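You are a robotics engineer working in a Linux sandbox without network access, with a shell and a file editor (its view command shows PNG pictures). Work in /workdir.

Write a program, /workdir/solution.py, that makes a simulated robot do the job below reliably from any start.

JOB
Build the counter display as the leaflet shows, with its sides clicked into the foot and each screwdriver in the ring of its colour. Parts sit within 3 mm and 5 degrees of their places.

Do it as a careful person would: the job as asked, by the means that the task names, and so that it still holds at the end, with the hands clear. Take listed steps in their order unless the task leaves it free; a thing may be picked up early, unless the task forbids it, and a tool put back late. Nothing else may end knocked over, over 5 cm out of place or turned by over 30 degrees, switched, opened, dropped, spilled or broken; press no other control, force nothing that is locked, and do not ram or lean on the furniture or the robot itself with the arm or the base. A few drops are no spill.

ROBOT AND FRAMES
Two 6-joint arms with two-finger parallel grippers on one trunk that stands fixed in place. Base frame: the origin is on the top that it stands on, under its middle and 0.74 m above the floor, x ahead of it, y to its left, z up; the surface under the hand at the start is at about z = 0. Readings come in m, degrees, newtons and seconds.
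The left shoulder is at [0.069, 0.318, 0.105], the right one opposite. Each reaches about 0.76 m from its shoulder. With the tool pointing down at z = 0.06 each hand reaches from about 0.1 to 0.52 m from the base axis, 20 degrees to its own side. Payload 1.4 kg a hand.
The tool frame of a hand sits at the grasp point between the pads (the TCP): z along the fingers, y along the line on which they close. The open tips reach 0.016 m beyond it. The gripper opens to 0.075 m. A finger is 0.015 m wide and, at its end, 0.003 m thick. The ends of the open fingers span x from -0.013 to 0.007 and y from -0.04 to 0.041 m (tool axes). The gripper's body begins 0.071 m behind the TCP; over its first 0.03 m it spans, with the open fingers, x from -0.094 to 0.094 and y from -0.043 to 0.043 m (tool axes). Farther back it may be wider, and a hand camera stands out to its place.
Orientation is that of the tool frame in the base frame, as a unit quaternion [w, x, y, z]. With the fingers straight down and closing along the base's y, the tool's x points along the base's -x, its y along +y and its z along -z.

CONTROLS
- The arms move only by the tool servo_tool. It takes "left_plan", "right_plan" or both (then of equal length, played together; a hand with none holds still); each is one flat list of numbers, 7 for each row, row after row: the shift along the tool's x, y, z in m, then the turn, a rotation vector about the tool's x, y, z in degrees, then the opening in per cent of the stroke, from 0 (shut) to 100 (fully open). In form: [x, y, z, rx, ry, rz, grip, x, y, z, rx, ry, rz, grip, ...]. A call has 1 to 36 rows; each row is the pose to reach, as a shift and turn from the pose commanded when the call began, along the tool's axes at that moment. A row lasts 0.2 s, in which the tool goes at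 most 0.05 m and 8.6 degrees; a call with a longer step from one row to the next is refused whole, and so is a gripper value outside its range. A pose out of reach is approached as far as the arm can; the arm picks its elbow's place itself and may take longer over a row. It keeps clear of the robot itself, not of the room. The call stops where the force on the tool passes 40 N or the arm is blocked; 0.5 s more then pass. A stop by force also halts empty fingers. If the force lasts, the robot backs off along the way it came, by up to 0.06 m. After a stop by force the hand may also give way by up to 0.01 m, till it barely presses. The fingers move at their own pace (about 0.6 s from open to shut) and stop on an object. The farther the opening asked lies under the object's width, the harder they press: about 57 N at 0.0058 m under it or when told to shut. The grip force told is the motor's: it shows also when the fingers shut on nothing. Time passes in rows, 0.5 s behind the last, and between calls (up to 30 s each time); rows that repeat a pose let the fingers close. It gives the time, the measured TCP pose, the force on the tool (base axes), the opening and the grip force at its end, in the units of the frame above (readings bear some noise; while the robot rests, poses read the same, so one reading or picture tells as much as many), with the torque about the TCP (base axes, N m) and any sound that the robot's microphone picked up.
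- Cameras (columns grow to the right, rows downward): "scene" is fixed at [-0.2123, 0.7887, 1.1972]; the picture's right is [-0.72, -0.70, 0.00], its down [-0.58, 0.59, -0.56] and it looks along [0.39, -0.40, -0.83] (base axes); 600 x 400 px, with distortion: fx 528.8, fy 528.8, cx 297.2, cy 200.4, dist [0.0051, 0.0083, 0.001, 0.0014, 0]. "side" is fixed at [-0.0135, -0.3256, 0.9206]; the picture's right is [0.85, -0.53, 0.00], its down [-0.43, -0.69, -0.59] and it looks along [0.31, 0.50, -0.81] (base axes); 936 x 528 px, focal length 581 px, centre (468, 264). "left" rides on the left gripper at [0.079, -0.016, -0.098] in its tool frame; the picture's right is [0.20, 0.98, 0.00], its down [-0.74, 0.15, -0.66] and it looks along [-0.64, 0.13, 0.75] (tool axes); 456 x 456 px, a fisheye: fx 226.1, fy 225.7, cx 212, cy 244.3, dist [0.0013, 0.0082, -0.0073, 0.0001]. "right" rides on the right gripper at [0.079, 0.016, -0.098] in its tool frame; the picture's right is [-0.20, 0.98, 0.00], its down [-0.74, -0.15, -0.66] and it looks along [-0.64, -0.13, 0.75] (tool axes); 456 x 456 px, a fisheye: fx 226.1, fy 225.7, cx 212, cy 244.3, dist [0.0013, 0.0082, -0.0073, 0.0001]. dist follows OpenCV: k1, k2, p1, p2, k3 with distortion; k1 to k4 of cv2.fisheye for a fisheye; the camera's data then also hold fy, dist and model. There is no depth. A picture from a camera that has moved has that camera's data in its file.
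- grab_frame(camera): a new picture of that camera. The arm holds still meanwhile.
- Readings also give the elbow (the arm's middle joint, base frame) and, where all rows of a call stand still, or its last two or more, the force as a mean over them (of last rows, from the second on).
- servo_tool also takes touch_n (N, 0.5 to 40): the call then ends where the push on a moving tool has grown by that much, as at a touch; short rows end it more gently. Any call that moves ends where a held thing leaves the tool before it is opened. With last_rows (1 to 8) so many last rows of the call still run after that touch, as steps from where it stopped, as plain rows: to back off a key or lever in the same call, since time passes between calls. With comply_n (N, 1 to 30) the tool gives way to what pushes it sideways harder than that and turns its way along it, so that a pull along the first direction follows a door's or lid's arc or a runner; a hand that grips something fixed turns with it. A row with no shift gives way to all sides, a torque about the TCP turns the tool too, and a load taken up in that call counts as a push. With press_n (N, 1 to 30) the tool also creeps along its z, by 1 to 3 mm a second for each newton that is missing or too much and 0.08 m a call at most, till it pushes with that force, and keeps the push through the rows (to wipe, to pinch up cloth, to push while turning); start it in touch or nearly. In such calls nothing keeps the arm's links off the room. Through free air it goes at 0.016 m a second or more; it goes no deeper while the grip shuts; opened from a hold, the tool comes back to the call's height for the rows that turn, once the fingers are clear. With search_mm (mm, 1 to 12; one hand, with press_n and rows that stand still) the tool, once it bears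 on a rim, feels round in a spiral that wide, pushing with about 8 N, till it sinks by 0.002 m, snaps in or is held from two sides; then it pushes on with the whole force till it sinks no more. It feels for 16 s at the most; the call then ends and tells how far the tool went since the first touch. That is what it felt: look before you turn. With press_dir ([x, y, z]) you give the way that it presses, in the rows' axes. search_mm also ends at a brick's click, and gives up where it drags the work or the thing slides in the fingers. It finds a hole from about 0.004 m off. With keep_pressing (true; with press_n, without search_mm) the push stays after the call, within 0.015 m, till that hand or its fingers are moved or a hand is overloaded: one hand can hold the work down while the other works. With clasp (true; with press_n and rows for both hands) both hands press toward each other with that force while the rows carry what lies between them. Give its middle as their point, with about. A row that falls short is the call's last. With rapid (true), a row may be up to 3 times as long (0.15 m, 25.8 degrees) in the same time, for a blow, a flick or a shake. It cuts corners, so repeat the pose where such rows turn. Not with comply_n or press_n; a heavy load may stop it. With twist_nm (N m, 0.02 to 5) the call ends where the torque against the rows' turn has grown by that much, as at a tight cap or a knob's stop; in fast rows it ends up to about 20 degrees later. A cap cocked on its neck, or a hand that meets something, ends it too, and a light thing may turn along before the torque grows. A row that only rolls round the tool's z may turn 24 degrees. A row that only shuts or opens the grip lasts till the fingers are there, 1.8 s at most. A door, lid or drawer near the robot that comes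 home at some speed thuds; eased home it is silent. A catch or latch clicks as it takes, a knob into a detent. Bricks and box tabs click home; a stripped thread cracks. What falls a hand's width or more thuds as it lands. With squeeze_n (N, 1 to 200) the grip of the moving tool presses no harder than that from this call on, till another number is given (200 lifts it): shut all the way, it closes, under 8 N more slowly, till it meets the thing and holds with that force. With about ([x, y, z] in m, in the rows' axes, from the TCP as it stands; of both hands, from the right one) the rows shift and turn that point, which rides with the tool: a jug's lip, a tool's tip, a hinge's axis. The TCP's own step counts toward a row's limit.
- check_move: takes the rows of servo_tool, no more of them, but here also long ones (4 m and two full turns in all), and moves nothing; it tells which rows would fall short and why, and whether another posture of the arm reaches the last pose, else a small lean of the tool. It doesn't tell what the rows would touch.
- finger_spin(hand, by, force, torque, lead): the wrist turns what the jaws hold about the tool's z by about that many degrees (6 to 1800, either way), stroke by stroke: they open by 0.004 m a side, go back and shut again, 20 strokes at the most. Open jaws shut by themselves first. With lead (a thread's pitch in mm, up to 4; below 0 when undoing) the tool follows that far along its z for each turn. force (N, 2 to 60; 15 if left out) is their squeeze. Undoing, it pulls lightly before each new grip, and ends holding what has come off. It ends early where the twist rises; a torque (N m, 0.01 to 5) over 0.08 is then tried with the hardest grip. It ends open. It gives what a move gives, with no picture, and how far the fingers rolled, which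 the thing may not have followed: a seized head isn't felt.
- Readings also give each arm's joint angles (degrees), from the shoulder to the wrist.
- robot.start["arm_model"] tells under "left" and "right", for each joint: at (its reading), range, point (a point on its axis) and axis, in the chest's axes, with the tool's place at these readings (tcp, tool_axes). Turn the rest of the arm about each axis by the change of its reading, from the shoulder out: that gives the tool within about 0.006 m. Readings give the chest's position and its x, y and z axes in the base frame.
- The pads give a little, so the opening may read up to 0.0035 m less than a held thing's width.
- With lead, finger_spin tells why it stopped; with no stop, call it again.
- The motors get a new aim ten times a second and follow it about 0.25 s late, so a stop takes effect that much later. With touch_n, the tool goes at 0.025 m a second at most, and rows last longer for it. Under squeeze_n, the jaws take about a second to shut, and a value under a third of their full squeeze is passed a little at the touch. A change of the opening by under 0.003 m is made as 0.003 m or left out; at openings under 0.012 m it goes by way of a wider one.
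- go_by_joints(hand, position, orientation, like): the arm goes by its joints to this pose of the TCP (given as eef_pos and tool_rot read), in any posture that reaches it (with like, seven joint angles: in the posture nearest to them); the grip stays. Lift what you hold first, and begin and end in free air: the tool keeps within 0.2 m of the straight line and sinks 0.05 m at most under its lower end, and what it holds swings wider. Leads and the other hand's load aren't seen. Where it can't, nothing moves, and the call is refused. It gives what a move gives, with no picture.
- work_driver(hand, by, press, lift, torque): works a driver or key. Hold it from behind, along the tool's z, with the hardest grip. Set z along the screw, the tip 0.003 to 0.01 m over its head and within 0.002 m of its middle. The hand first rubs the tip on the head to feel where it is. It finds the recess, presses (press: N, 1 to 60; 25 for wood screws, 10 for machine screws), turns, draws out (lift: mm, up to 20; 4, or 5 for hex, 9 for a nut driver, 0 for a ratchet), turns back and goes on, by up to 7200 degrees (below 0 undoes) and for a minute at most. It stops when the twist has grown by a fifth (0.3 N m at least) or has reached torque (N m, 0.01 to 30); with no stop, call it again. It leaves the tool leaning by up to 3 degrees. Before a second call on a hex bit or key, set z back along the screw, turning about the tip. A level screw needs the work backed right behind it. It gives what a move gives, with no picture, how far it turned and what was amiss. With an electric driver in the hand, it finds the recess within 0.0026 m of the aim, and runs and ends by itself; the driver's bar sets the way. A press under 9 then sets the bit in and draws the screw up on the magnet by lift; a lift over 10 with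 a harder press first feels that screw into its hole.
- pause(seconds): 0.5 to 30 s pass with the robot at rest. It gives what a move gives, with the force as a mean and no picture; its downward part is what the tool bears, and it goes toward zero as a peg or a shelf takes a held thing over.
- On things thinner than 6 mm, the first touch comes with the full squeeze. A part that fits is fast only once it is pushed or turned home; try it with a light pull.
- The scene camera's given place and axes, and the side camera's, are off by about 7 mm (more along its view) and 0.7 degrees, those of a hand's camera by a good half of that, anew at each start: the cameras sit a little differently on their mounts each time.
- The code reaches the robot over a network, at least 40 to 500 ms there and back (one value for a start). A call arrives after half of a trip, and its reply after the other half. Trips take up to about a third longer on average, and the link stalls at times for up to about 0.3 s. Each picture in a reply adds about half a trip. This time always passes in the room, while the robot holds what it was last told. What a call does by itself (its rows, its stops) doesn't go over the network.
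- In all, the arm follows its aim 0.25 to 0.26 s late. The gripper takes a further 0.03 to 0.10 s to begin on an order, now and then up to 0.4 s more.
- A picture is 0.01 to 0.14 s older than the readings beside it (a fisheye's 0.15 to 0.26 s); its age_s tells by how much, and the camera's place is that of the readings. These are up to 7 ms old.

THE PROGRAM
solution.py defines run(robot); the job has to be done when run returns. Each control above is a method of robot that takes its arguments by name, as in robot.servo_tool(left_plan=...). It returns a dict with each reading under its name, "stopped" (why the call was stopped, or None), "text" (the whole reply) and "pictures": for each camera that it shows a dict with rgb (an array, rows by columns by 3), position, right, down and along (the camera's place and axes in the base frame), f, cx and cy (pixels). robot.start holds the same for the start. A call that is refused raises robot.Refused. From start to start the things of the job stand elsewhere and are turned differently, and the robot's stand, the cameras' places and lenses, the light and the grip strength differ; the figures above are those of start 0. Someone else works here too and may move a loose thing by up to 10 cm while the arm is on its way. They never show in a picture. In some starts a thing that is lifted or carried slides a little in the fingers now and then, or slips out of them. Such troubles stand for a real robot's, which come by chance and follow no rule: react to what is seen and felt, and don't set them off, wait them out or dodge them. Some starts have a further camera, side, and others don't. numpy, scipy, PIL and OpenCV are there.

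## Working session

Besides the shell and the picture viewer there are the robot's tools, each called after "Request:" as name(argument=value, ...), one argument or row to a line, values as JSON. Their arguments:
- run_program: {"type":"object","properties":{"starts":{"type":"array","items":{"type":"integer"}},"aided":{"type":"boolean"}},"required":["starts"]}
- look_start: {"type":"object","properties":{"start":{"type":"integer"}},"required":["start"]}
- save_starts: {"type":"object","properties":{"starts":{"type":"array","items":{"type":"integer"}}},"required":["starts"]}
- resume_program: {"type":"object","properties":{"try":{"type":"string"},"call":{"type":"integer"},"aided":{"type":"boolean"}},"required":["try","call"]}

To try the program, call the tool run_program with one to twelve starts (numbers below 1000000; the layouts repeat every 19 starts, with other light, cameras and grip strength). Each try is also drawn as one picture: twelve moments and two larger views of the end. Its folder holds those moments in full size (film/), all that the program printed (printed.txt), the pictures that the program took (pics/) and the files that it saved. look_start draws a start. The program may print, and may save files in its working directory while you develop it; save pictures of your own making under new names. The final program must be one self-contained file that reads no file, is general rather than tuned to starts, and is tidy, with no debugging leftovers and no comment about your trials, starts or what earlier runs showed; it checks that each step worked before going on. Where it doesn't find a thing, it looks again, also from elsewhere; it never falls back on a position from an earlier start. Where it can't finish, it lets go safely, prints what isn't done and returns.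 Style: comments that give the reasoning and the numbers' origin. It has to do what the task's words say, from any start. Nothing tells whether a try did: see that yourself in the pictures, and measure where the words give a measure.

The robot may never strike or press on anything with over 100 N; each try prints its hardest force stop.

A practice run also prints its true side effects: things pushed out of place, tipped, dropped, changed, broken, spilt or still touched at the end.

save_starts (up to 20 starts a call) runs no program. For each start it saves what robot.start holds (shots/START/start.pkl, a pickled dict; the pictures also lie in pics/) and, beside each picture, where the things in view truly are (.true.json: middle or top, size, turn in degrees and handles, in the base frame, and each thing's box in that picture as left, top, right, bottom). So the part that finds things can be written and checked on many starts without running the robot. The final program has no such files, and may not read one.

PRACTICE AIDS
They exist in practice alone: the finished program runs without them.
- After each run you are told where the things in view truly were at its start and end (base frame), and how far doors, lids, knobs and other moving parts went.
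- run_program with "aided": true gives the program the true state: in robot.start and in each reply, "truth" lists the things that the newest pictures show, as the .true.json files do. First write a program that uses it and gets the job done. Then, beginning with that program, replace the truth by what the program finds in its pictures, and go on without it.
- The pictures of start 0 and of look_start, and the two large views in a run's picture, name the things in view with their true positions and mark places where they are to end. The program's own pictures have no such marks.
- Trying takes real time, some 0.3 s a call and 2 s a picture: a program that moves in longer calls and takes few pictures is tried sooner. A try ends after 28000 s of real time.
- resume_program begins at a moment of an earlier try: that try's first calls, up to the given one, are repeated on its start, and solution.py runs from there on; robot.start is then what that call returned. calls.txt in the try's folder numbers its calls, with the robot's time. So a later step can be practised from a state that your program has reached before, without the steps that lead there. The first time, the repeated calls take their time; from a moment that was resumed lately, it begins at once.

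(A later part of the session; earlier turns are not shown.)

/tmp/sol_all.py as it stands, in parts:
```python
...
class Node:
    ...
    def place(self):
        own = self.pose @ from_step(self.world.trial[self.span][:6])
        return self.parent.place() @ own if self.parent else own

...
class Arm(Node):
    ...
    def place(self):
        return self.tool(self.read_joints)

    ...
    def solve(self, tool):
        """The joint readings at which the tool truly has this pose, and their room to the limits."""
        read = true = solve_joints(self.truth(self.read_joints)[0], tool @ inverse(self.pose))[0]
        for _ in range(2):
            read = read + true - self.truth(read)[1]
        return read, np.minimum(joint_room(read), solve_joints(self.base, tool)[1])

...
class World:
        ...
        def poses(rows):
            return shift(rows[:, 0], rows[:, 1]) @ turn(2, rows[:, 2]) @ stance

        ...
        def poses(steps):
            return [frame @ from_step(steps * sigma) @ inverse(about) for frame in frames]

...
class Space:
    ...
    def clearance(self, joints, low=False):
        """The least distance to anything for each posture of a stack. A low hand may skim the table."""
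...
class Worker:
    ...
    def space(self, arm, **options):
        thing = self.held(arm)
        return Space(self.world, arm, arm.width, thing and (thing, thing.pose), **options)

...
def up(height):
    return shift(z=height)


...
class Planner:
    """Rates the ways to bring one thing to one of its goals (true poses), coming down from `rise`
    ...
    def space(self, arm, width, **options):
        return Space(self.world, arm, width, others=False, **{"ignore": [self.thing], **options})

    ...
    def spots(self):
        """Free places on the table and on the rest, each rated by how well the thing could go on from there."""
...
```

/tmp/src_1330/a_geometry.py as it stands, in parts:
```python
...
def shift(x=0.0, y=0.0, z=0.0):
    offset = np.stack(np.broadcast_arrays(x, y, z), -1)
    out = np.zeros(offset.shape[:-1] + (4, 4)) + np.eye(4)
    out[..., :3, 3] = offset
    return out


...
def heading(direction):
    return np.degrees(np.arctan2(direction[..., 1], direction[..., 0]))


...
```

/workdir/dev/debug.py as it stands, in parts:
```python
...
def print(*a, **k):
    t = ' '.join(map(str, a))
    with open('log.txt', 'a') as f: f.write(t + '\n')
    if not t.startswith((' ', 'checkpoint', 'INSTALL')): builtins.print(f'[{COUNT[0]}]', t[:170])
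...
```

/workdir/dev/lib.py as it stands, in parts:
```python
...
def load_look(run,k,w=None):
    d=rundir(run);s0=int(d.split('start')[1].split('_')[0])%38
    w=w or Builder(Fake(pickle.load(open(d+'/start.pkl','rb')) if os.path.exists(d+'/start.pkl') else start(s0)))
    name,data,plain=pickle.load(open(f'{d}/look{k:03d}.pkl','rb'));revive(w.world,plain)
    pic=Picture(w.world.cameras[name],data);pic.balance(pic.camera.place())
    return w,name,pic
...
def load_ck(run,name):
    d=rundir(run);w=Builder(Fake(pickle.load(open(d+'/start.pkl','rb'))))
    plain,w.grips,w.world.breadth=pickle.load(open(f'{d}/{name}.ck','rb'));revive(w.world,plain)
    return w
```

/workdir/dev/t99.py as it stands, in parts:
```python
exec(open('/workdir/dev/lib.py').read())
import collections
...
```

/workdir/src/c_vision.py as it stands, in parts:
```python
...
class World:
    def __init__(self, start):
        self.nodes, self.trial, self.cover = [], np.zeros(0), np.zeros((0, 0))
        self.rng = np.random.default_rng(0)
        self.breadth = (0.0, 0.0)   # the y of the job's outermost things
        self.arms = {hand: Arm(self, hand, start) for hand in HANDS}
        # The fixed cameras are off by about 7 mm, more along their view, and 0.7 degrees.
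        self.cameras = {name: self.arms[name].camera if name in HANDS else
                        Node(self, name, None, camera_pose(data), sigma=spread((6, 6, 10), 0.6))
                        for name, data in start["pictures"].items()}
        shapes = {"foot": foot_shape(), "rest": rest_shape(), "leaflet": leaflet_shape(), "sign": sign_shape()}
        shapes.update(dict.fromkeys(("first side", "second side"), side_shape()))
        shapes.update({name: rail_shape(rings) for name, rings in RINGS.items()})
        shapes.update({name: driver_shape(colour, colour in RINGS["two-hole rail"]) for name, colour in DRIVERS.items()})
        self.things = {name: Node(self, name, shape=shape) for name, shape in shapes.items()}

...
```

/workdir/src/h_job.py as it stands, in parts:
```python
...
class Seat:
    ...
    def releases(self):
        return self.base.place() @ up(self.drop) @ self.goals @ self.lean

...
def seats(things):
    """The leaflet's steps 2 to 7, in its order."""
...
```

```bash
cd /workdir; ls runs/060_start144/film runs/060_start141/film; python3 -c "
import cv2
for r in ('141','144'):
    im=cv2.imread(f'runs/060_start{r}/film.png'); print(im.shape)
"; cat src/c_vision.py | sed -n 1,330p
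```

```text
runs/060_start141/film:
00_0s.png
01_55s.png
02_159s.png
03_258s.png
04_412s.png
05_641s.png
06_978s.png
07_1204s.png
08_1489s.png
09_1840s.png
10_2515s.png
11_2821s.png

runs/060_start144/film:
00_0s.png
01_17s.png
02_47s.png
03_69s.png
04_98s.png
05_130s.png
06_170s.png
07_200s.png
08_239s.png
09_286s.png
10_360s.png
11_420s.png
(1000, 1280, 3)
(1000, 1280, 3)
# ---------------------------------------------------------------------------------------------
# Pictures
# ---------------------------------------------------------------------------------------------

# ln(red / green) and ln(blue / green) of each material once the table is made grey, the share of
# that which is left where the surface shines, and the scatter.
COLOURS = {PURPLE: (0.95, 0.62, 0.4, 0.16), WOOD: (0.27, -0.45, 0.65, 0.1), RED: (1.4, -0.3, 0.55, 0.2),
           BLUE: (-0.55, 0.72, 0.5, 0.17), YELLOW: (0.25, -1.8, 0.47, 0.17), GREEN: (-0.9, -0.68, 0.55, 0.18),
           ORANGE: (0.75, -0.85, 0.7, 0.13), PAPER: (0.05, -0.08, 0.0, 0.1)}


def chroma(rgb):
    logs = np.log(rgb + 3)   # the 3 counts keep the grain of dark pixels from looking like colour
    return logs[..., ::2] - logs[..., 1:2]


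def sample(image, pixels):
    """Interpolated values at pixels (rows x columns x 2)."""
    return cv2.remap(image, pixels.astype(np.float32), None, cv2.INTER_LINEAR, borderMode=cv2.BORDER_REPLICATE)


def hidden(eye, points, boxes):
    """Which points lie behind one of the boxes (a stack of poses, and half sizes)."""
    poses, half = boxes
    local = inverse(poses)
    start = carry(local, eye)[:, None].astype(np.float32)
    way = carry(local, points).astype(np.float32) - start
    way[way == 0] = 1e-9
    middle, reach = -start / way, np.abs(half[:, None].astype(np.float32) / way)
    enter, leave = (middle - reach).max(-1), (middle + reach).min(-1)
    return ((enter < leave) & (enter < 1) & (enter > 0)).any(0)


class Picture:
    def __init__(self, camera, data):
        self.camera, self.data = camera, data
        self.fisheye = data.get("model") == "fisheye"
        self.rgb = data["rgb"].astype(np.float32)
        self.tones = np.sqrt(self.rgb)   # evens out the grain between light and dark
        self.maps = {}

    def pixels(self, local):
        """Where points in the camera's axes are drawn."""
        data, k = self.data, self.data.get("dist", np.zeros(5))
        x, y, z = np.moveaxis(local, -1, 0)
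        if self.fisheye:
            radius = np.hypot(x, y) + 1e-12
            angle = np.minimum(np.arctan2(radius, z), 1.4)
            scale = angle * np.polyval([*k[3::-1], 1], angle * angle) / radius
            x, y = x * scale, y * scale
        else:
            x, y = np.clip([x, y] / np.maximum(z, 1e-3), -2, 2)
            square = x * x + y * y
            scale = np.polyval([k[4], k[1], k[0], 1], square)
            x, y = (x * scale + 2 * k[2] * x * y + k[3] * (square + 2 * x * x),
                    y * scale + 2 * k[3] * x * y + k[2] * (square + 2 * y * y))
        return np.stack([data["f"] * x + data["cx"], data.get("fy", data["f"]) * y + data["cy"]], -1)

    def within(self, pixels, margin=3):
        size = np.array(self.rgb.shape[1::-1])
        inside = ((pixels > margin) & (pixels < size - 1 - margin)).all(-1)
        if self.fisheye:   # the corners beyond the lens's circle are black
            inside &= np.linalg.norm(pixels - size / 2, axis=-1) < 0.52 * size[0] - margin
        return inside

    def balance(self, eye):
        """Takes the colour cast off: the table, gathered over this camera's pictures, is grey."""
        table = np.stack(grid(np.arange(0.05, 0.5, 0.02), np.arange(-0.4, 0.5, 0.02), 0.0), -1)
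        pixels = self.pixels(carry(inverse(eye), table))
        smooth = cv2.GaussianBlur(self.rgb, (0, 0), 0.6)
        seen = sample(smooth, pixels[None])[0][self.within(pixels)]
        greys = chroma(seen)[(np.abs(chroma(seen)).max(-1) < 0.25) & (seen.min(-1) > 55)]
        self.camera.greys = np.vstack([self.camera.greys, greys])[:3000]
        self.chroma = chroma(smooth) - np.median(self.camera.greys, 0).astype(np.float32)
        self.light = smooth.max(-1)

    def likeness(self, colour):
        """How well each pixel fits the material: 0 to 1."""
        if colour not in self.maps:
            grey = ramp(np.abs(self.chroma).max(-1), 0.45, 0.25)
            if colour == BLACK:
                value = grey * ramp(self.light, 90, 60)
            elif colour == STEEL:
                value = grey
            else:
                a, b, faded, scatter = COLOURS[colour]
                share = np.clip(self.chroma @ np.float32([a, b]) / (a * a + b * b), faded, 1.3)
                miss = np.hypot(self.chroma[..., 0] - share * a, self.chroma[..., 1] - share * b)
                value = ramp(miss, 1.6 * scatter, 0.7 * scatter)
                if colour == PAPER:
                    value = value * ramp(self.light / np.median(self.light[self.light > 55]), 1.05, 1.3)
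            self.maps[colour] = value.astype(np.float32)
        return self.maps[colour]

    def probe(self, shape, poses, eye, boxes):
        """For each pose of a stack: how much of the shape's colours the picture shows (-1 to 1),
        and the share of its probes that are in view."""
        pixels = self.pixels(carry(inverse(eye) @ poses, shape.probes[:, :3]))
        seen = self.within(pixels) & (sample(self.blocked(eye, boxes), pixels) < 0.5)
        total, share = np.zeros((2, len(poses)))
        colours, signs = shape.probes[:, 3:].T
        wanted = np.unique(colours[signs > 0])
        for colour in wanted:
            values = sample(self.likeness(int(colour)), pixels)
            inner, outer = (colours == colour) & (signs > 0), (colours == colour) & (signs < 0)
            total += ((2 * values - 1) * seen)[:, inner].mean(1)
            share += seen[:, inner].mean(1)
            if outer.any():
                total -= (values * seen)[:, outer].mean(1)
        return total / len(wanted), share / len(wanted)

    def blocked(self, eye, boxes):
        """A mask of what the arms cover."""
        if "arms" not in self.maps:
            mask = np.zeros(self.rgb.shape[:2], np.float32)
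            spread = np.stack(grid(*[np.linspace(-1, 1, 4)] * 3), -1)
            for pose, half in zip(*boxes):
                local = carry(inverse(eye) @ pose, spread * half)
                if (local[:, 2] > 0.02).sum() > 8:
                    cv2.fillConvexPoly(mask, cv2.convexHull(self.pixels(local[local[:, 2] > 0.02]).astype(np.int32)), 1)
            self.maps["arms"] = mask
        return self.maps["arms"]

    def trace(self, pixels, normals, reach, colours, kinds):
        """Looks along each normal, `reach` pixels either way, for the edge that is expected there.
        Gives how far out it lies and how clear it is (0 to 1)."""
        steps = np.arange(-np.ceil(reach.max()) - 3, np.ceil(reach.max()) + 3.1, 0.5)
        lines = pixels[:, None] + steps[:, None] * normals[:, None]
        along = (normals[:, ::-1] * [1, -1])[:, None]
        tones = sum(sample(self.tones, lines + k * along) for k in (-0.8, 0, 0.8)) / 3
        change = cv2.GaussianBlur(tones[:, 2:] - tones[:, :-2], (5, 1), 1.0)[:, 4:-4]
        contrast = np.linalg.norm(change, axis=-1)
        like = np.zeros(lines.shape[:2], np.float32)
        for colour in np.unique(colours):
            like[colours == colour] = sample(self.likeness(int(colour)), lines[colours == colour])
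        inner = np.maximum(like[:, 2:-8], like[:, :-10] * 0.8)
        outer = np.minimum(like[:, 8:-2], like[:, 10:])
        kind, darker = kinds[:, None], change.sum(-1) < 0
        fits = np.select([kind == RIM, kind == OPENING, colours[:, None] == STEEL],
                         [0.7 * np.maximum(inner, outer) * (0.4 + 0.6 * np.minimum(inner, outer)), inner * darker, 0.7],
                         inner * (1 - 0.55 * outer))
        peak = np.zeros_like(fits, bool)
        peak[:, 1:-1] = (contrast[:, 1:-1] >= contrast[:, :-2]) & (contrast[:, 1:-1] > contrast[:, 2:])
        steps = steps[5:-5]
        clear = peak * fits * ramp(contrast, 0.12, 0.4) * (0.6 + 0.4 * ramp(contrast, 0.4, 2.0))
        clear = clear * (np.abs(steps) <= reach[:, None])
        best = np.clip((clear * np.exp(-0.7 * (steps / reach[:, None]) ** 2)).argmax(1), 1, len(steps) - 2)
        rows = np.arange(len(best))
        before, at, after = (contrast[rows, best + k] for k in (-1, 0, 1))
        fine = np.clip(0.5 * (before - after) / np.minimum(before - 2 * at + after, -1e-6), -0.5, 0.5)
        return steps[best] + 0.5 * fine, clear[rows, best]


# ---------------------------------------------------------------------------------------------
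# What is known of the room. One Kalman filter holds the things, the cameras and the arms' own
# errors, so that each picture of any thing also tells where the hand truly is.
# ---------------------------------------------------------------------------------------------

SLOP = spread(1.2, 0.3)   # how far a hand lies from where the model of its arm's errors puts it


class Node:
    """A camera or a thing: its pose in its parent's axes (or the base's), known only roughly."""

    def __init__(self, world, name, parent=None, pose=None, shape=None, sigma=np.zeros(6)):
        self.world, self.name, self.parent, self.pose, self.shape = world, name, parent, pose, shape
        self.span = world.allot(self, sigma)
        self.greys = np.zeros((1, 2))
        self.lost = None   # where it last was, while it is missing
        self.tried = []    # the arms and holds with which it was reached for

    def place(self):
        own = self.pose @ from_step(self.world.trial[self.span][:6])
        return self.parent.place() @ own if self.parent else own

    def slope(self):
        """The node's step in base axes for each of the filter's unknowns."""
        out = self.parent.slope() if self.parent else np.zeros((6, len(self.world.trial)))
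        out[:, self.span] += adjoint(self.place())
        return out

    def commit(self):
        if self.pose is not None:
            self.pose = self.pose @ from_step(self.world.trial[self.span][:6])

    def loosen(self, sigma, about=np.eye(4)):
        """Allows for an unseen move about a frame given in the node's axes."""
        span, root = slice(self.span.start, self.span.start + 6), adjoint(about) * sigma
        self.world.cover[span, span] += root @ root.T

    def reset(self, parent, pose, sigma):
        self.parent, self.pose, self.lost = parent, pose, None
        self.world.cover[self.span] = self.world.cover[:, self.span] = 0
        self.loosen(sigma)

    def attach(self, parent):
        """Gives the node another parent; its place and what is known of it stay."""
        place, change = self.place(), np.eye(len(self.world.trial))
        change[self.span] = adjoint(inverse(place)) @ (self.slope() - (parent.slope() if parent else 0))
        self.world.cover = change @ self.world.cover @ change.T
        self.parent, self.pose = parent, inverse(parent.place()) @ place if parent else place

    def turn_over(self, symmetry):
        """Swaps the pose for one that looks the same."""
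        change = np.eye(len(self.world.trial))
        change[self.span, self.span] = adjoint(inverse(symmetry))
        self.pose, self.world.cover = self.pose @ symmetry, change @ self.world.cover @ change.T

    def settle(self, stance, sigma):
        """Takes it as measured that the thing rests in this stance: at that height and level."""
        self.attach(None)
        world, frame = self.world, self.place() @ inverse(stance)
        level = shift(*frame[:2, 3]) @ turn(2, heading(frame[:3, 0]))
        rows = (adjoint(inverse(level)) @ self.slope())[2:5] / sigma[2:5, None]
        gain = np.linalg.solve(rows @ world.cover @ rows.T + np.eye(3), rows @ world.cover).T
        world.trial = -gain @ (to_step(inverse(level) @ frame)[2:5] / sigma[2:5])
        world.commit(world.cover - gain @ rows @ world.cover)

    def lose(self, fallen=False):
        """Marks the thing as missing. Unless it has fallen, its old place stays out of bounds."""
        self.lost = self.place()
        if fallen:
            self.parent = self.pose = None

    def distance(self, points):
        """How far each point lies from the thing's boxes."""
        local = carry(inverse(self.place()), points)[..., None, :] - self.shape.boxes[:, 0]
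        return box_distance(local, self.shape.boxes[:, 1]).min(-1)

    def pose_in(self, ancestor):
        return np.eye(4) if self is ancestor else self.parent.pose_in(ancestor) @ self.pose

    def root(self):
        return self.parent.root() if self.parent else self

    def rides(self, other):
        return self is other or (self.parent is not None and self.parent.rides(other))


class Arm(Node):
    """The tool's true pose. Behind a small leftover step (the node's own pose), the unknowns are
    each joint's zero error, each joint's sag per N m, and a step of the whole arm."""

    def __init__(self, world, hand, start):
        sigma = np.r_[SLOP, np.radians([1, 1, 1, 3, 3, 3]), np.radians([0, 0.1, 0.2, 0.6, 0.6, 0.6]), spread(5, 0.5)]
        super().__init__(world, hand, None, np.eye(4), None, sigma)
        self.errors = np.r_[np.zeros(6), np.radians([0, 0.05, 0.15, 0.4, 0.6, 0.6]), np.zeros(6)]
        self.base = shift(0.06, 0.3 if hand == "left" else -0.3, 0.1051)
        # Pointing down, the tips are off by millimetres though the angles are off by degrees: the
        # arm's step largely undoes the zero errors there.
        usual = self.base @ shift(0.3, 0, -0.05) @ DOWN
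        axes, tie = joint_axes(self.base, solve_joints(self.base, usual)[0]), np.eye(len(sigma))
        tie[18:21, 6:12] = -(axes[:3] + np.cross(axes[3:].T, usual[:3, 3]).T)
        world.cover[self.span, self.span] = (tie * sigma) @ (tie * sigma).T
        self.read_joints = None
        self.note(start)
        self.aim = self.read
        # Only the mount is taken from a picture's data: its place and the tool's reading are about
        # 1 mm apart, so mixing the two would spoil every aim.
        self.camera = Node(world, hand, self, inverse(self.read) @ camera_pose(start["pictures"][hand]), sigma=spread(3, 0.3))

    def note(self, reply):
        """Takes a new reading. The farther the joints went, the less of the leftover step stays."""
        w, x, y, z = reply[self.name + "_tool_rot"]
        self.read, self.width = shift(*reply[self.name + "_eef_pos"]), reply[self.name + "_width"]
        self.read[:3, :3] = Rotation.from_quat([x, y, z, w]).as_matrix()
        joints = solve_joints(self.base, self.read)[0]
        if self.read_joints is not None:
            self.slacken(np.exp(-np.linalg.norm(joints - self.read_joints) / 40))
        self.read_joints = joints

    def slacken(self, keep):
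        own = slice(self.span.start, self.span.start + 6)
        self.pose = from_step(keep * to_step(self.pose))
        self.world.cover[own] *= keep
        self.world.cover[:, own] *= keep
        self.loosen(SLOP * np.sqrt(1 - keep ** 2))

    def truth(self, read_joints):
        """The base and joint angles that put a faultless arm's tool where this one's truly is."""
        zero, sag, step = (self.errors + self.world.trial[self.span][6:]).reshape(3, 6)
        return self.base @ from_step(step), read_joints + np.degrees(zero + sag * weight_torques(read_joints))

    def tool(self, read_joints):
        return link_poses(*self.truth(read_joints))[-1] @ super().place()

    def place(self):
        return self.tool(self.read_joints)

    def links(self, read_joints):
        """The links as they stand between the fixed shoulder and the tool's true pose."""
        tool = self.tool(read_joints)
        return [*link_poses(self.base, solve_joints(self.base, tool)[0])[:-1], tool]

    def room(self, read_joints):
        """Degrees to the nearest limit: the commands end at the read angles, the joints at their true ones."""
        return np.minimum(joint_room(read_joints), solve_joints(self.base, self.tool(read_joints))[1])

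    def solve(self, tool):
        """The joint readings at which the tool truly has this pose, and their room to the limits."""
        read = true = solve_joints(self.truth(self.read_joints)[0], tool @ inverse(self.pose))[0]
        for _ in range(2):
            read = read + true - self.truth(read)[1]
        return read, np.minimum(joint_room(read), solve_joints(self.base, tool)[1])

    def slope(self):
        base, joints = self.truth(self.read_joints)
        axes, out = joint_axes(base, joints), np.zeros((6, len(self.world.trial)))
        out[:, self.span] = np.c_[adjoint(self.place()), axes, axes * weight_torques(self.read_joints), adjoint(base)]
        return out

    def commit(self):
        super().commit()
        self.errors = self.errors + self.world.trial[self.span][6:]

    def boxes(self, joints=None):
        links = self.links(self.read_joints if joints is None else joints)
        return gather([(pose, boxes, 0) for pose, boxes in zip(links, arm_boxes(self.width))])


def camera_pose(data):
    out = shift(*data["position"])
    out[:3, :3] = Rotation.from_matrix(np.c_[data["right"], data["down"], data["along"]]).as_matrix()
    return out


def gather(items):
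    """Poses and half sizes of all boxes, from (pose, boxes, shrink) triples."""
    return (np.concatenate([pose @ shift(*boxes[:, 0].T) for pose, boxes, _ in items]),
            np.concatenate([np.maximum(boxes[:, 1] - shrink, 1e-5) for _, boxes, shrink in items]))
```

View /workdir/runs/060_start144/film.png

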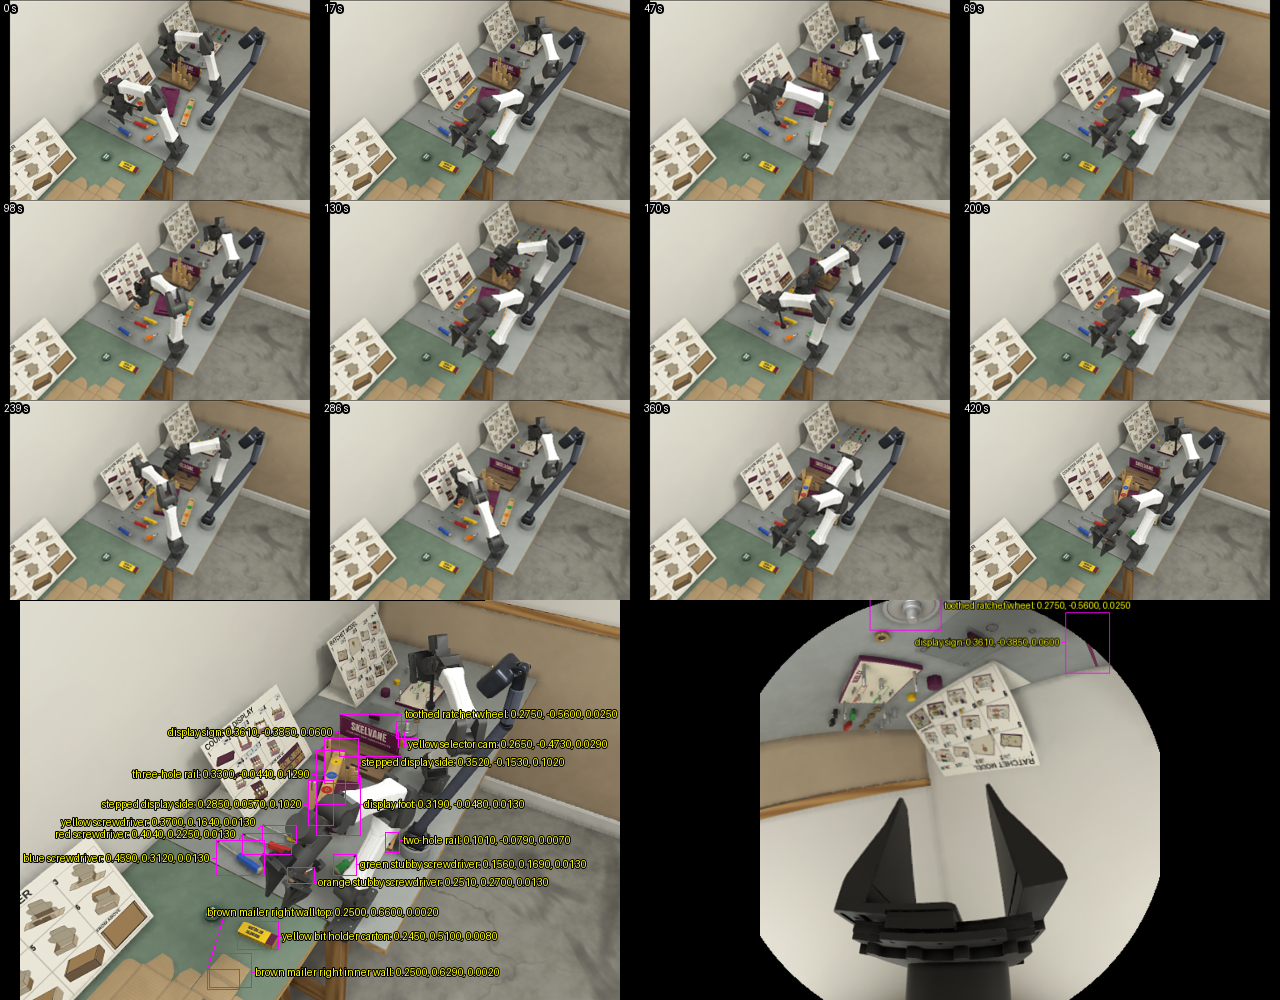

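```bash
cd /workdir; ls runs/060_start144/look*.pkl | tail -3; grep "^  look" runs/060_start144/log.txt | tail -5 | cut -c1-200; cat > dev/t110.py <<'E'
exec(open('/workdir/dev/lib.py').read())
k=int(sorted(glob.glob('/workdir/runs/060_start144/look*.pkl'))[-1][-7:-4])
w=load_ck('060_start144','three')
w,name,pic=load_look('060_start144',k,w)
W=w.world
t=W.things['two-hole rail']
print(t.place()[:3,3],heading(t.place()[:3,0]),t.lost)
seat=w.seats[3]
for narrow in (False,True):
    p=Planner(W,t,seat.releases(),seat.rise,seat.ignore,narrow=narrow)
    H=p.holds
    for arm in p.arms:
        tools=t.place()@H.poses
        sp=p.space(arm,H.opening)
        j,room=arm.solve(tools)
        cl=sp.clearance(j,low=True)
        j2,room2=arm.solve(tools@shift(z=-H.back)); cl2=sp.clearance(j2,low=True)
        j3,room3=arm.solve(up(H.lift)@tools); cl3=sp.clearance(j3,low=True)
        print(arm.name,narrow,'wanted',p.wanted[p.arms.index(arm)].max())
        o=np.argsort(-np.minimum(np.minimum(room,10)/1000,cl))[:8]
        for i in o: print('  ',(H.poses[i][:3,3]*1e3).round(),H.poses[i][:3,2],H.poses[i][:3,0],j[i].round(),room[i].round(),room2[i].round(),room3[i].round(),(cl[i]*1e3).round(1),(cl2[i]*1e3).round(1),(cl3[i]*1e3).round(1))
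E
python3 dev/t110.py; sed -n 1,185p src/a_geometry.py
```

```text
runs/060_start144/look063.pkl
runs/060_start144/look064.pkl
runs/060_start144/look065.pkl
  look 61 left c147 t330 [-0.1 -0.7 -0.4 -0.  -0.1  0.1] foot:0.79/34 rest:0.95/31 leaflet:0.51/26 sign:0.85/43 first:0.79/133 second:0.91/123 three:0.95/210 two:0.98/83
  look 62 right c148 t330 [ 0.1 -0.   0.   0.  -0.   0. ] foot:0.85/105 rest:0.98/32 leaflet:0.57/47 sign:0.97/17 first:0.94/138 second:0.88/140 three:0.86/229 yellow:0.79/26 blue:0.82/28 red:0.75/26 
  look 63 right c154 t349 [ 2.   0.6  2.  -0.2 -0.3  0.2] foot:0.70/105 first:0.87/103 three:1.00/49 two:1.00/231 yellow:0.81/20 blue:0.75/15 red:0.94/18 green:0.80/26
  look 64 right c157 t353 [ 1.8 -0.9 -0.7 -0.   0.  -0.3] two:0.00/218 foot:0.49/87 first:0.96/86 blue:0.90/21 red:0.72/16 green:0.54/9
  look 65 right c157 t353 [ 0.2 -0.1 -0.2  0.  -0.  -0.1] foot:0.48/86 first:0.96/86 two:1.00/169 blue:0.88/21 red:0.71/16 green:0.65/9
[ 0.1  -0.08 -0.  ] -170.1711261770408 None
left False wanted 1.0
   [ 0. 75. 23.] [ 0.    0.42 -0.91] [-0.   -0.91 -0.42] [-83.  30.  90.  36.   1.  -1.] 32.0 32.0 30.0 1.7 -0.1 1.7
   [ 0. 60. 23.] [ 0.    0.42 -0.91] [-0.   -0.91 -0.42] [-83.  27.  95.  34.   1.  -1.] 35.0 35.0 33.0 -0.9 -2.7 -0.9
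   [ 0. 45. 23.] [ 0.    0.26 -0.97] [-0.   -0.97 -0.26] [-83.  32.  85.  48.   1.  -1.] 30.0 29.0 28.0 -1.5 -2.6 -1.5
   [ 0. 45. 23.] [ 0.    0.42 -0.91] [-0.   -0.91 -0.42] [-83.  24.  99.  32.   1.  -2.] 37.0 37.0 35.0 -3.5 -5.3 -3.5
   [ 0. 30. 23.] [ 0.    0.26 -0.97] [-0.   -0.97 -0.26] [-83.  29.  90.  47.   1.  -1.] 32.0 31.0 30.0 -4.1 -5.2 -4.1
   [ 0. 15. 23.] [ 0.    0.09 -1.  ] [-0.   -1.   -0.09] [-83.  35.  80.  60.   2.  -1.] 28.0 23.0 23.0 -4.1 -4.5 -4.1
   [ 0. 30. 23.] [ 0.    0.42 -0.91] [-0.   -0.91 -0.42] [-83.  21. 104.  31.   1.  -2.] 39.0 39.0 37.0 -6.0 -7.8 -6.0
   [  0. -15.  23.] [-0.   -0.09 -1.  ] [-0.   -1.    0.09] [-83.  38.  77.  70.   2.  -1.] 18.0 12.0 13.0 -6.2 -5.9 -6.2
right False wanted 1.0
   [ 0. 30. 23.] [ 0.   -0.42 -0.91] [-0.    0.91 -0.42] [ 66. -24. 148.  40. -14. -30.] 23.0 20.0 23.0 1.7 -16.9 -8.3
   [ 0. 75. 23.] [-0.    0.09 -1.  ] [-0.    1.    0.09] [ 72.  -6. 136.  60.   2. -26.] 28.0 22.0 22.0 -1.3 5.5 4.0
   [ 0. 60. 23.] [-0.    0.09 -1.  ] [-0.    1.    0.09] [ 74.  -3. 134.  59.   2. -24.] 29.0 22.0 22.0 -3.4 -5.1 -3.4
   [ 0. 60. 23.] [ 0.   -0.09 -1.  ] [-0.    1.   -0.09] [ 71. -12. 140.  54.  -2. -28.] 31.0 27.0 27.0 -5.0 -3.4 -1.6
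   [ 0. 45. 23.] [ 0.   -0.09 -1.  ] [-0.    1.   -0.09] [ 73.  -9. 137.  53.  -2. -26.] 35.0 28.0 28.0 -6.3 -4.9 -6.3
   [ 0. 15. 23.] [ 0.   -0.42 -0.91] [-0.    0.91 -0.42] [ 68. -21. 146.  38. -13. -28.] 27.0 24.0 27.0 -6.8 -4.9 -6.8
   [ 0. 30. 23.] [ 0.   -0.26 -0.97] [-0.    0.97 -0.26] [ 71. -15. 141.  46.  -7. -27.] 31.0 29.0 31.0 -6.9 -2.7 -6.9
   [ 0. 45. 23.] [-0.    0.09 -1.  ] [-0.    1.    0.09] [ 76.  -0. 131.  59.   2. -22.] 29.0 22.0 22.0 -8.5 -8.8 -8.5
left True wanted 1.0
   [ 0. 75. 23.] [ 0.    0.42 -0.91] [-0.   -0.91 -0.42] [-83.  30.  90.  36.   1.  -1.] 32.0 32.0 30.0 1.7 -0.1 1.7
   [ 0. 60. 23.] [ 0.    0.42 -0.91] [-0.   -0.91 -0.42] [-83.  27.  95.  34.   1.  -1.] 35.0 35.0 33.0 -0.9 -2.7 -0.9
   [ 0. 45. 23.] [ 0.    0.26 -0.97] [-0.   -0.97 -0.26] [-83.  32.  85.  48.   1.  -1.] 30.0 29.0 28.0 -1.5 -2.6 -1.5
   [ 0. 45. 23.] [ 0.    0.42 -0.91] [-0.   -0.91 -0.42] [-83.  24.  99.  32.   1.  -2.] 37.0 37.0 35.0 -3.5 -5.3 -3.5
   [ 0. 90. 23.] [ 0.    0.42 -0.91] [-0.   -0.91 -0.42] [-83.  33.  85.  37.   1.  -1.] 30.0 30.0 28.0 -4.0 2.4 -2.9
   [ 0. 30. 23.] [ 0.    0.26 -0.97] [-0.   -0.97 -0.26] [-83.  29.  90.  47.   1.  -1.] 32.0 31.0 30.0 -4.1 -5.2 -4.1
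   [ 0. 15. 23.] [ 0.    0.09 -1.  ] [-0.   -1.   -0.09] [-83.  35.  80.  60.   2.  -1.] 28.0 23.0 23.0 -4.1 -4.5 -4.1
   [ 0. 30. 23.] [ 0.    0.42 -0.91] [-0.   -0.91 -0.42] [-83.  21. 104.  31.   1.  -2.] 39.0 39.0 37.0 -6.0 -7.8 -6.0
right True wanted 1.0
   [ 0. 30. 23.] [ 0.   -0.42 -0.91] [-0.    0.91 -0.42] [ 66. -24. 148.  40. -14. -30.] 23.0 20.0 23.0 1.7 -16.9 -8.3
   [ 0. 60. 23.] [-0.    0.09 -1.  ] [-0.    1.    0.09] [ 74.  -3. 134.  59.   2. -24.] 29.0 22.0 22.0 1.1 0.1 1.1
   [ 0. 45. 23.] [ 0.   -0.09 -1.  ] [-0.    1.   -0.09] [ 73.  -9. 137.  53.  -2. -26.] 35.0 28.0 28.0 -0.2 0.5 -0.2
   [ 0. 15. 23.] [ 0.   -0.42 -0.91] [-0.    0.91 -0.42] [ 68. -21. 146.  38. -13. -28.] 27.0 24.0 27.0 -0.4 -4.9 -0.4
   [ 0. 30. 23.] [ 0.   -0.26 -0.97] [-0.    0.97 -0.26] [ 71. -15. 141.  46.  -7. -27.] 31.0 29.0 31.0 -0.5 1.8 -0.5
   [ 0. 75. 23.] [-0.    0.09 -1.  ] [-0.    1.    0.09] [ 72.  -6. 136.  60.   2. -26.] 28.0 22.0 22.0 -1.3 5.5 4.0
   [ 0. 45. 23.] [-0.    0.09 -1.  ] [-0.    1.    0.09] [ 76.  -0. 131.  59.   2. -22.] 29.0 22.0 22.0 -2.4 -2.8 -2.4
   [ 0. 30. 23.] [ 0.   -0.09 -1.  ] [-0.    1.   -0.09] [ 74.  -6. 135.  53.  -2. -24.] 35.0 29.0 29.0 -2.7 -2.4 -2.7
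import contextlib
import itertools

import cv2
import numpy as np
from scipy.spatial.transform import Rotation

MM = 0.001
HANDS = ("left", "right")


class Trouble(Exception):
    """A step did not work out; the text says what was seen or felt."""


class HeldUp(Trouble):
    """Something kept the arm from its aim."""


# ---------------------------------------------------------------------------------------------
# Poses (4 x 4, m and degrees; most helpers also take stacks of them)
# ---------------------------------------------------------------------------------------------

def turn(axis, degrees):
    """Pose that turns about axis 0, 1 or 2."""
    angle = np.radians(degrees)
    i, j = (axis + 1) % 3, (axis + 2) % 3
    out = np.zeros(np.shape(angle) + (4, 4))
    out[..., 3, 3] = out[..., axis, axis] = 1
    out[..., i, i] = out[..., j, j] = np.cos(angle)
    out[..., j, i] = np.sin(angle)
    out[..., i, j] = -np.sin(angle)
    return out


def shift(x=0.0, y=0.0, z=0.0):
    offset = np.stack(np.broadcast_arrays(x, y, z), -1)
    out = np.zeros(offset.shape[:-1] + (4, 4)) + np.eye(4)
    out[..., :3, 3] = offset
    return out


def inverse(pose):
    return np.linalg.inv(pose)


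def carry(pose, points):
    """The points (n x 3) moved by the pose or by each pose of a stack."""
    return np.asarray(points, float) @ np.swapaxes(pose[..., :3, :3], -1, -2) + (
        pose[..., None, :3, 3] if np.ndim(points) > 1 else pose[..., :3, 3])


def from_step(step):
    """Pose from six numbers: shift (m) and rotation vector (rad)."""
    step = np.asarray(step, float)
    out = shift(step[..., 0], step[..., 1], step[..., 2])
    out[..., :3, :3] = Rotation.from_rotvec(step[..., 3:]).as_matrix()
    return out


def to_step(pose):
    return np.concatenate([pose[..., :3, 3], Rotation.from_matrix(pose[..., :3, :3]).as_rotvec()], -1)


def gap(a, b):
    """How far two poses lie apart: m and degrees."""
    step = to_step(inverse(a) @ b)
    return np.linalg.norm(step[..., :3], axis=-1), np.degrees(np.linalg.norm(step[..., 3:], axis=-1))


def between(a, b, shares):
    """Poses on the straight way from a to b."""
    return a @ from_step(np.multiply.outer(shares, to_step(inverse(a) @ b)))


def adjoint(pose):
    """Takes a small step (see from_step) in the pose's own axes to one in the outer axes."""
    out = np.zeros((6, 6))
    out[:3, :3] = out[3:, 3:] = pose[:3, :3]
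    out[:3, 3:] = np.cross(pose[:3, 3], pose[:3, :3].T).T
    return out


def spread(mm, degrees):
    """Standard deviations of a step; each argument is one number or three."""
    return np.r_[np.broadcast_to(mm, 3) * MM, np.radians(np.broadcast_to(degrees, 3))]


def heading(direction):
    return np.degrees(np.arctan2(direction[..., 1], direction[..., 0]))


def wrap(degrees):
    return (degrees + 180) % 360 - 180


def unit(vectors):
    return vectors / np.maximum(np.linalg.norm(vectors, axis=-1, keepdims=True), 1e-12)


def ramp(x, zero, one):
    return np.clip((x - zero) / (one - zero), 0, 1)


def box_distance(local, half):
    beyond = np.abs(local) - half
    return np.linalg.norm(np.maximum(beyond, 0), axis=-1) + np.minimum(beyond.max(-1), 0)


def grid(*axes):
    """All combinations of the given values, one flat array for each argument."""
    return [a.ravel() for a in np.meshgrid(*axes, indexing="ij")]


# ---------------------------------------------------------------------------------------------
# Kinematics. Lengths and ranges are those of robot.start["arm_model"] with its joints put upright.
# Joints: base yaw, shoulder, elbow, wrist pitch, wrist yaw, roll, in the same sense for both arms.
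# ---------------------------------------------------------------------------------------------

SHOULDER_OUT, UPPER_ARM, FOREARM, FOREARM_RISE, WRIST = 0.02, 0.264, 0.245, 0.06, 0.074
WRIST_TO_TCP = shift(0.044, 0, 0.1663)
DOWN = turn(1, 180)
JOINT_LOW = np.array([-148.0, -88, 2, -88, -88, -118])
JOINT_HIGH = np.array([148.0, 118, 175, 88, 88, 118])


def link_poses(base, q):
    """Poses of turret, upper arm, forearm, wrist and tool."""
    turret = base @ turn(2, q[..., 0])
    upper = turret @ shift(SHOULDER_OUT) @ turn(1, q[..., 1])
    fore = upper @ shift(z=UPPER_ARM) @ turn(1, q[..., 2] - 90)
    wrist = fore @ shift(FOREARM, 0, FOREARM_RISE) @ turn(1, q[..., 3] - 90)
    tool = wrist @ shift(z=-WRIST) @ turn(0, -q[..., 4]) @ DOWN @ turn(2, q[..., 5]) @ WRIST_TO_TCP
    return turret, upper, fore, wrist, tool


def joint_axes(base, q):
    """The steps of the tool in base axes (see from_step) for one radian of each joint: 6 x 6."""
    turret, upper, fore, wrist, tool = link_poses(base, q)
    centre = wrist @ shift(z=-WRIST)
    frames = [(turret, 2, 1), (upper, 1, 1), (fore, 1, 1), (wrist, 1, 1), (centre, 0, -1),
              (tool @ inverse(WRIST_TO_TCP), 2, 1)]
    return np.stack([sign * adjoint(frame)[:, 3 + axis] for frame, axis, sign in frames], 1)


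def weight_torques(q):
    """Rough torques (N m) of the arm's own weight on its joints; only their trend matters."""
    shoulder, fore, pitch = np.radians(np.moveaxis(np.cumsum(q[..., 1:4], -1), -1, 0))
    yaw, roll = np.radians(q[..., 4]), np.radians(q[..., 5])
    on_pitch = np.sin(pitch) * (0.8 + 0.45 * np.cos(yaw))
    on_elbow = on_pitch + 4.0 * np.sin(fore) - 1.1 * np.cos(fore)
    return np.stack([0 * yaw, on_elbow + 7.2 * np.sin(shoulder), on_elbow, on_pitch, 0.45 * np.cos(pitch) * np.sin(yaw),
                     -0.07 * np.sin(pitch) * np.sin(roll)], -1)


def solve_joints(base, tool):
    """Joint angles (elbow up) for a tool pose, and the degrees left to the nearest limit."""
    tool = inverse(base) @ tool
    centre = (tool @ inverse(WRIST_TO_TCP))[..., :3, 3]
    yaw = heading(centre)
    along = (turn(2, -yaw) @ tool)[..., :3, 2]
    wrist_yaw = -np.degrees(np.arcsin(np.clip(along[..., 1], -1, 1)))
    pitch = (np.arctan2(along[..., 0], along[..., 2]) + 0.5) % (2 * np.pi) - 0.5
    radius = np.hypot(centre[..., 0], centre[..., 1])
    out = radius - SHOULDER_OUT - WRIST * np.sin(pitch)
    up = centre[..., 2] - WRIST * np.cos(pitch)
    fore = np.hypot(FOREARM, FOREARM_RISE)
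    cosine = (out ** 2 + up ** 2 - UPPER_ARM ** 2 - fore ** 2) / (2 * UPPER_ARM * fore)
    bend = np.arccos(np.clip(cosine, -1, 1))
    shoulder = np.degrees(np.arctan2(out, up) - np.arctan2(fore * np.sin(bend), UPPER_ARM + fore * np.cos(bend)))
    elbow = np.degrees(bend + np.arctan2(FOREARM_RISE, FOREARM))
    pitch = np.degrees(pitch)
    rest = inverse(turn(2, yaw) @ turn(1, pitch - 180) @ turn(0, -wrist_yaw) @ DOWN) @ tool
    q = np.stack([yaw, shoulder, elbow, pitch - shoulder - elbow, wrist_yaw, heading(rest[..., :3, 0])], -1)
    return q, np.where(cosine < 1, joint_room(q), -1.0)


def joint_room(q):
    """Degrees to the nearest limit. Postures near the singular ones (elbow stretched, wrist turned
    square, wrist over the base axis) count as limits: small tool moves need wide joint moves there."""
    room = np.minimum(q - JOINT_LOW, JOINT_HIGH - q).min(-1)
    shoulder, fore, pitch = np.radians(np.moveaxis(np.cumsum(q[..., 1:4], -1), -1, 0))
    radius = (SHOULDER_OUT + UPPER_ARM * np.sin(shoulder) + FOREARM * np.sin(fore)
              - FOREARM_RISE * np.cos(fore) + WRIST * np.sin(pitch))
    return np.minimum.reduce([room, (q[..., 2] - 25) / 2, 78 - np.abs(q[..., 4]), (radius - 0.09) * 300])
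```

View /workdir/runs/060_start144/film/11_420s.png

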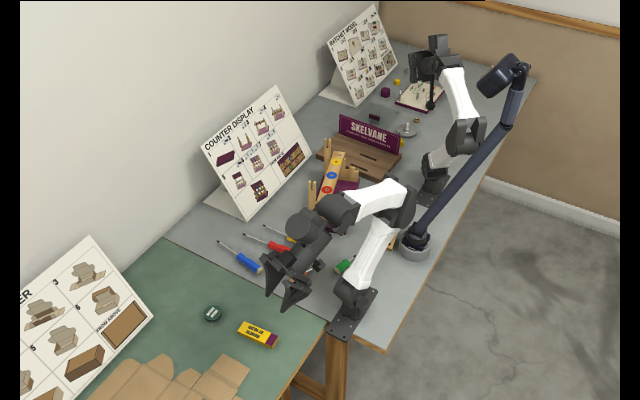

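```bash
cd /workdir; sed -n '/^def arm_boxes/,$p' src/b_shapes.py; cat > dev/t111.py <<'E'
exec(open('/workdir/dev/lib.py').read())
w=load_ck('060_start141','orange')
W=w.world
print(W.things['foot'].place()[:3,3],heading(W.things['foot'].place()[:3,0]))
t=W.things['green driver']
seat=w.seats[-1]
p=Planner(W,t,seat.releases(),seat.rise,seat.ignore)
H=p.holds
for arm,wanted in zip(p.arms,p.wanted):
    o=np.argsort(-wanted)[:8]
    print(arm.name,(wanted>0).sum())
    for i in o: print('  ',(H.poses[i][:3,3]*1e3).round(),H.poses[i][:3,2],H.poses[i][:3,0],wanted[i].round(2),H.costs[i].round(2))
s,r=p.spots()
print(r[:20]); print(s[:10,:3,3])
E
python3 dev/t111.py
```

```text
def arm_boxes(width):
    """What hides things from a camera: boxes round each link of link_poses."""
    turret, upper, fore, wrist, tool = [Shape() for _ in range(5)]
    turret.box((-45, -45, -105), (55, 45, 35))
    upper.box((-38, -45, -30), (38, 45, 300))
    fore.box((-35, -40, -35), (275, 40, 95))
    wrist.box((-35, -35, -105), (105, 35, 35))
    tool.box((-95, -57, -92), (8, 57, -60))
    tool.box((-95, -32, -210), (-10, 32, -92))
    for side in (-1, 1):
        for back, thick, low, high in [(-18, 6, 0, 16), (-32, 9, -15, 0), (-46, 16, -30, -15),
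                                       (-60, 22, -45, -30), (-88, 28, -62, -45)]:
            tool.box((back, side * width / MM / 2, low), (8.5, side * (width / MM / 2 + thick), high))
    return [link.boxes for link in (turret, upper, fore, wrist, tool)]


def arm_spheres(width):
    """Spheres (middle and radius, m) that fill the upper arm, forearm, wrist and hand."""
    upper = [(0, 0, z, 42) for z in (150, 210, 264)]
    fore = [(40, 0, 40, 38), *((x, 0, 60, 34) for x in (90, 130, 170, 210, 245))]
    wrist = [(0, 0, -40, 30), (0, 0, -74, 32), (45, 0, -74, 32), (75, 0, -74, 32)]
    hand = [(x, y, -82, 15) for x in (-80, -56, -32, -8) for y in (-30, -10, 10, 30)]
    hand += [(-44, 0, z, 30) for z in (-110, -135, -160)] + [(-80, 0, -103, 20)]
    hand += [(x, 0, -126, 13) for x in (0, 20, 40, 60)]
    for side in (-1, 1):
        for z, back, thick in [(13.5, -6, 4), (7, -12, 4.5), (0, -18, 5.2), (-8, -25, 6.6), (-17, -33, 9),
                               (-27, -42, 13), (-39, -53, 18), (-52, -70, 23), (-63, -94, 22)]:
            hand += [(x, side * (width / MM + thick) / 2, z, thick / 2)
                     for x in np.linspace(back + thick / 2, 7.5 - thick / 2, 4)]
    return [np.array(spheres) * MM for spheres in (upper, fore, wrist, hand)]
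[ 0.27  0.38 -0.  ] 9.228414940101764
left 6
   [10.  2. 42.] [-0.68 -0.16 -0.72] [ 0.7   0.16 -0.69] 0.58 1.76
   [10. -2. 42.] [-0.68  0.16 -0.72] [ 0.7  -0.16 -0.69] 0.54 1.76
   [13. -6. 46.] [-0.62  0.3  -0.72] [ 0.65 -0.32 -0.69] 0.53 3.29
   [13.  6. 46.] [-0.62 -0.3  -0.72] [ 0.65  0.32 -0.69] 0.51 3.29
   [ 6.  0. 37.] [-0.69  0.   -0.72] [ 0.72 -0.   -0.69] 0.39 1.24
   [ 6.  0. 37.] [-0.69  0.   -0.72] [-0.72  0.    0.69] 0.1 1.73
   [ 7.  0. 35.] [-0.84  0.   -0.54] [ 0.54 -0.   -0.84] -0.0 0.1
   [14.  7. 41.] [-0.75 -0.37 -0.54] [ 0.49  0.24 -0.84] -0.01 2.14
right 0
   [ 7.  0. 28.] [-0.94  0.    0.34] [-0.34 -0.   -0.94] -0.01 0.43
   [11.  3. 33.] [-0.96 -0.22 -0.17] [ 0.17  0.04 -0.98] -0.03 0.65
   [13. -6. 16.] [-0.62  0.3   0.72] [-0.65  0.32 -0.69] -0.04 3.73
   [14. -7. 34.] [-0.89  0.43 -0.17] [ 0.16 -0.08 -0.98] -0.09 2.17
   [14.  7. 34.] [-0.89 -0.43 -0.17] [ 0.16  0.08 -0.98] -0.11 2.17
   [11. -3. 29.] [-0.96  0.22  0.17] [-0.17  0.04 -0.98] -0.14 0.85
   [12. -3. 27.] [-0.92  0.21  0.34] [-0.33  0.08 -0.94] -0.16 0.95
   [14.  7. 28.] [-0.89 -0.43  0.17] [-0.16 -0.08 -0.98] -0.18 2.37
[0.19 0.14 0.05 0.05 0.05 0.05 0.05 0.05 0.05 0.05 0.05 0.05 0.05 0.05 0.05 0.05 0.05 0.05 0.05 0.05]
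[[0.25 0.14 0.04]
 [0.24 0.15 0.04]
 [0.32 0.12 0.04]
 [0.36 0.14 0.04]
 [0.35 0.17 0.04]
 [0.31 0.11 0.04]
 [0.31 0.12 0.04]
 [0.46 0.5  0.01]
 [0.31 0.15 0.04]
 [0.28 0.15 0.04]]
```

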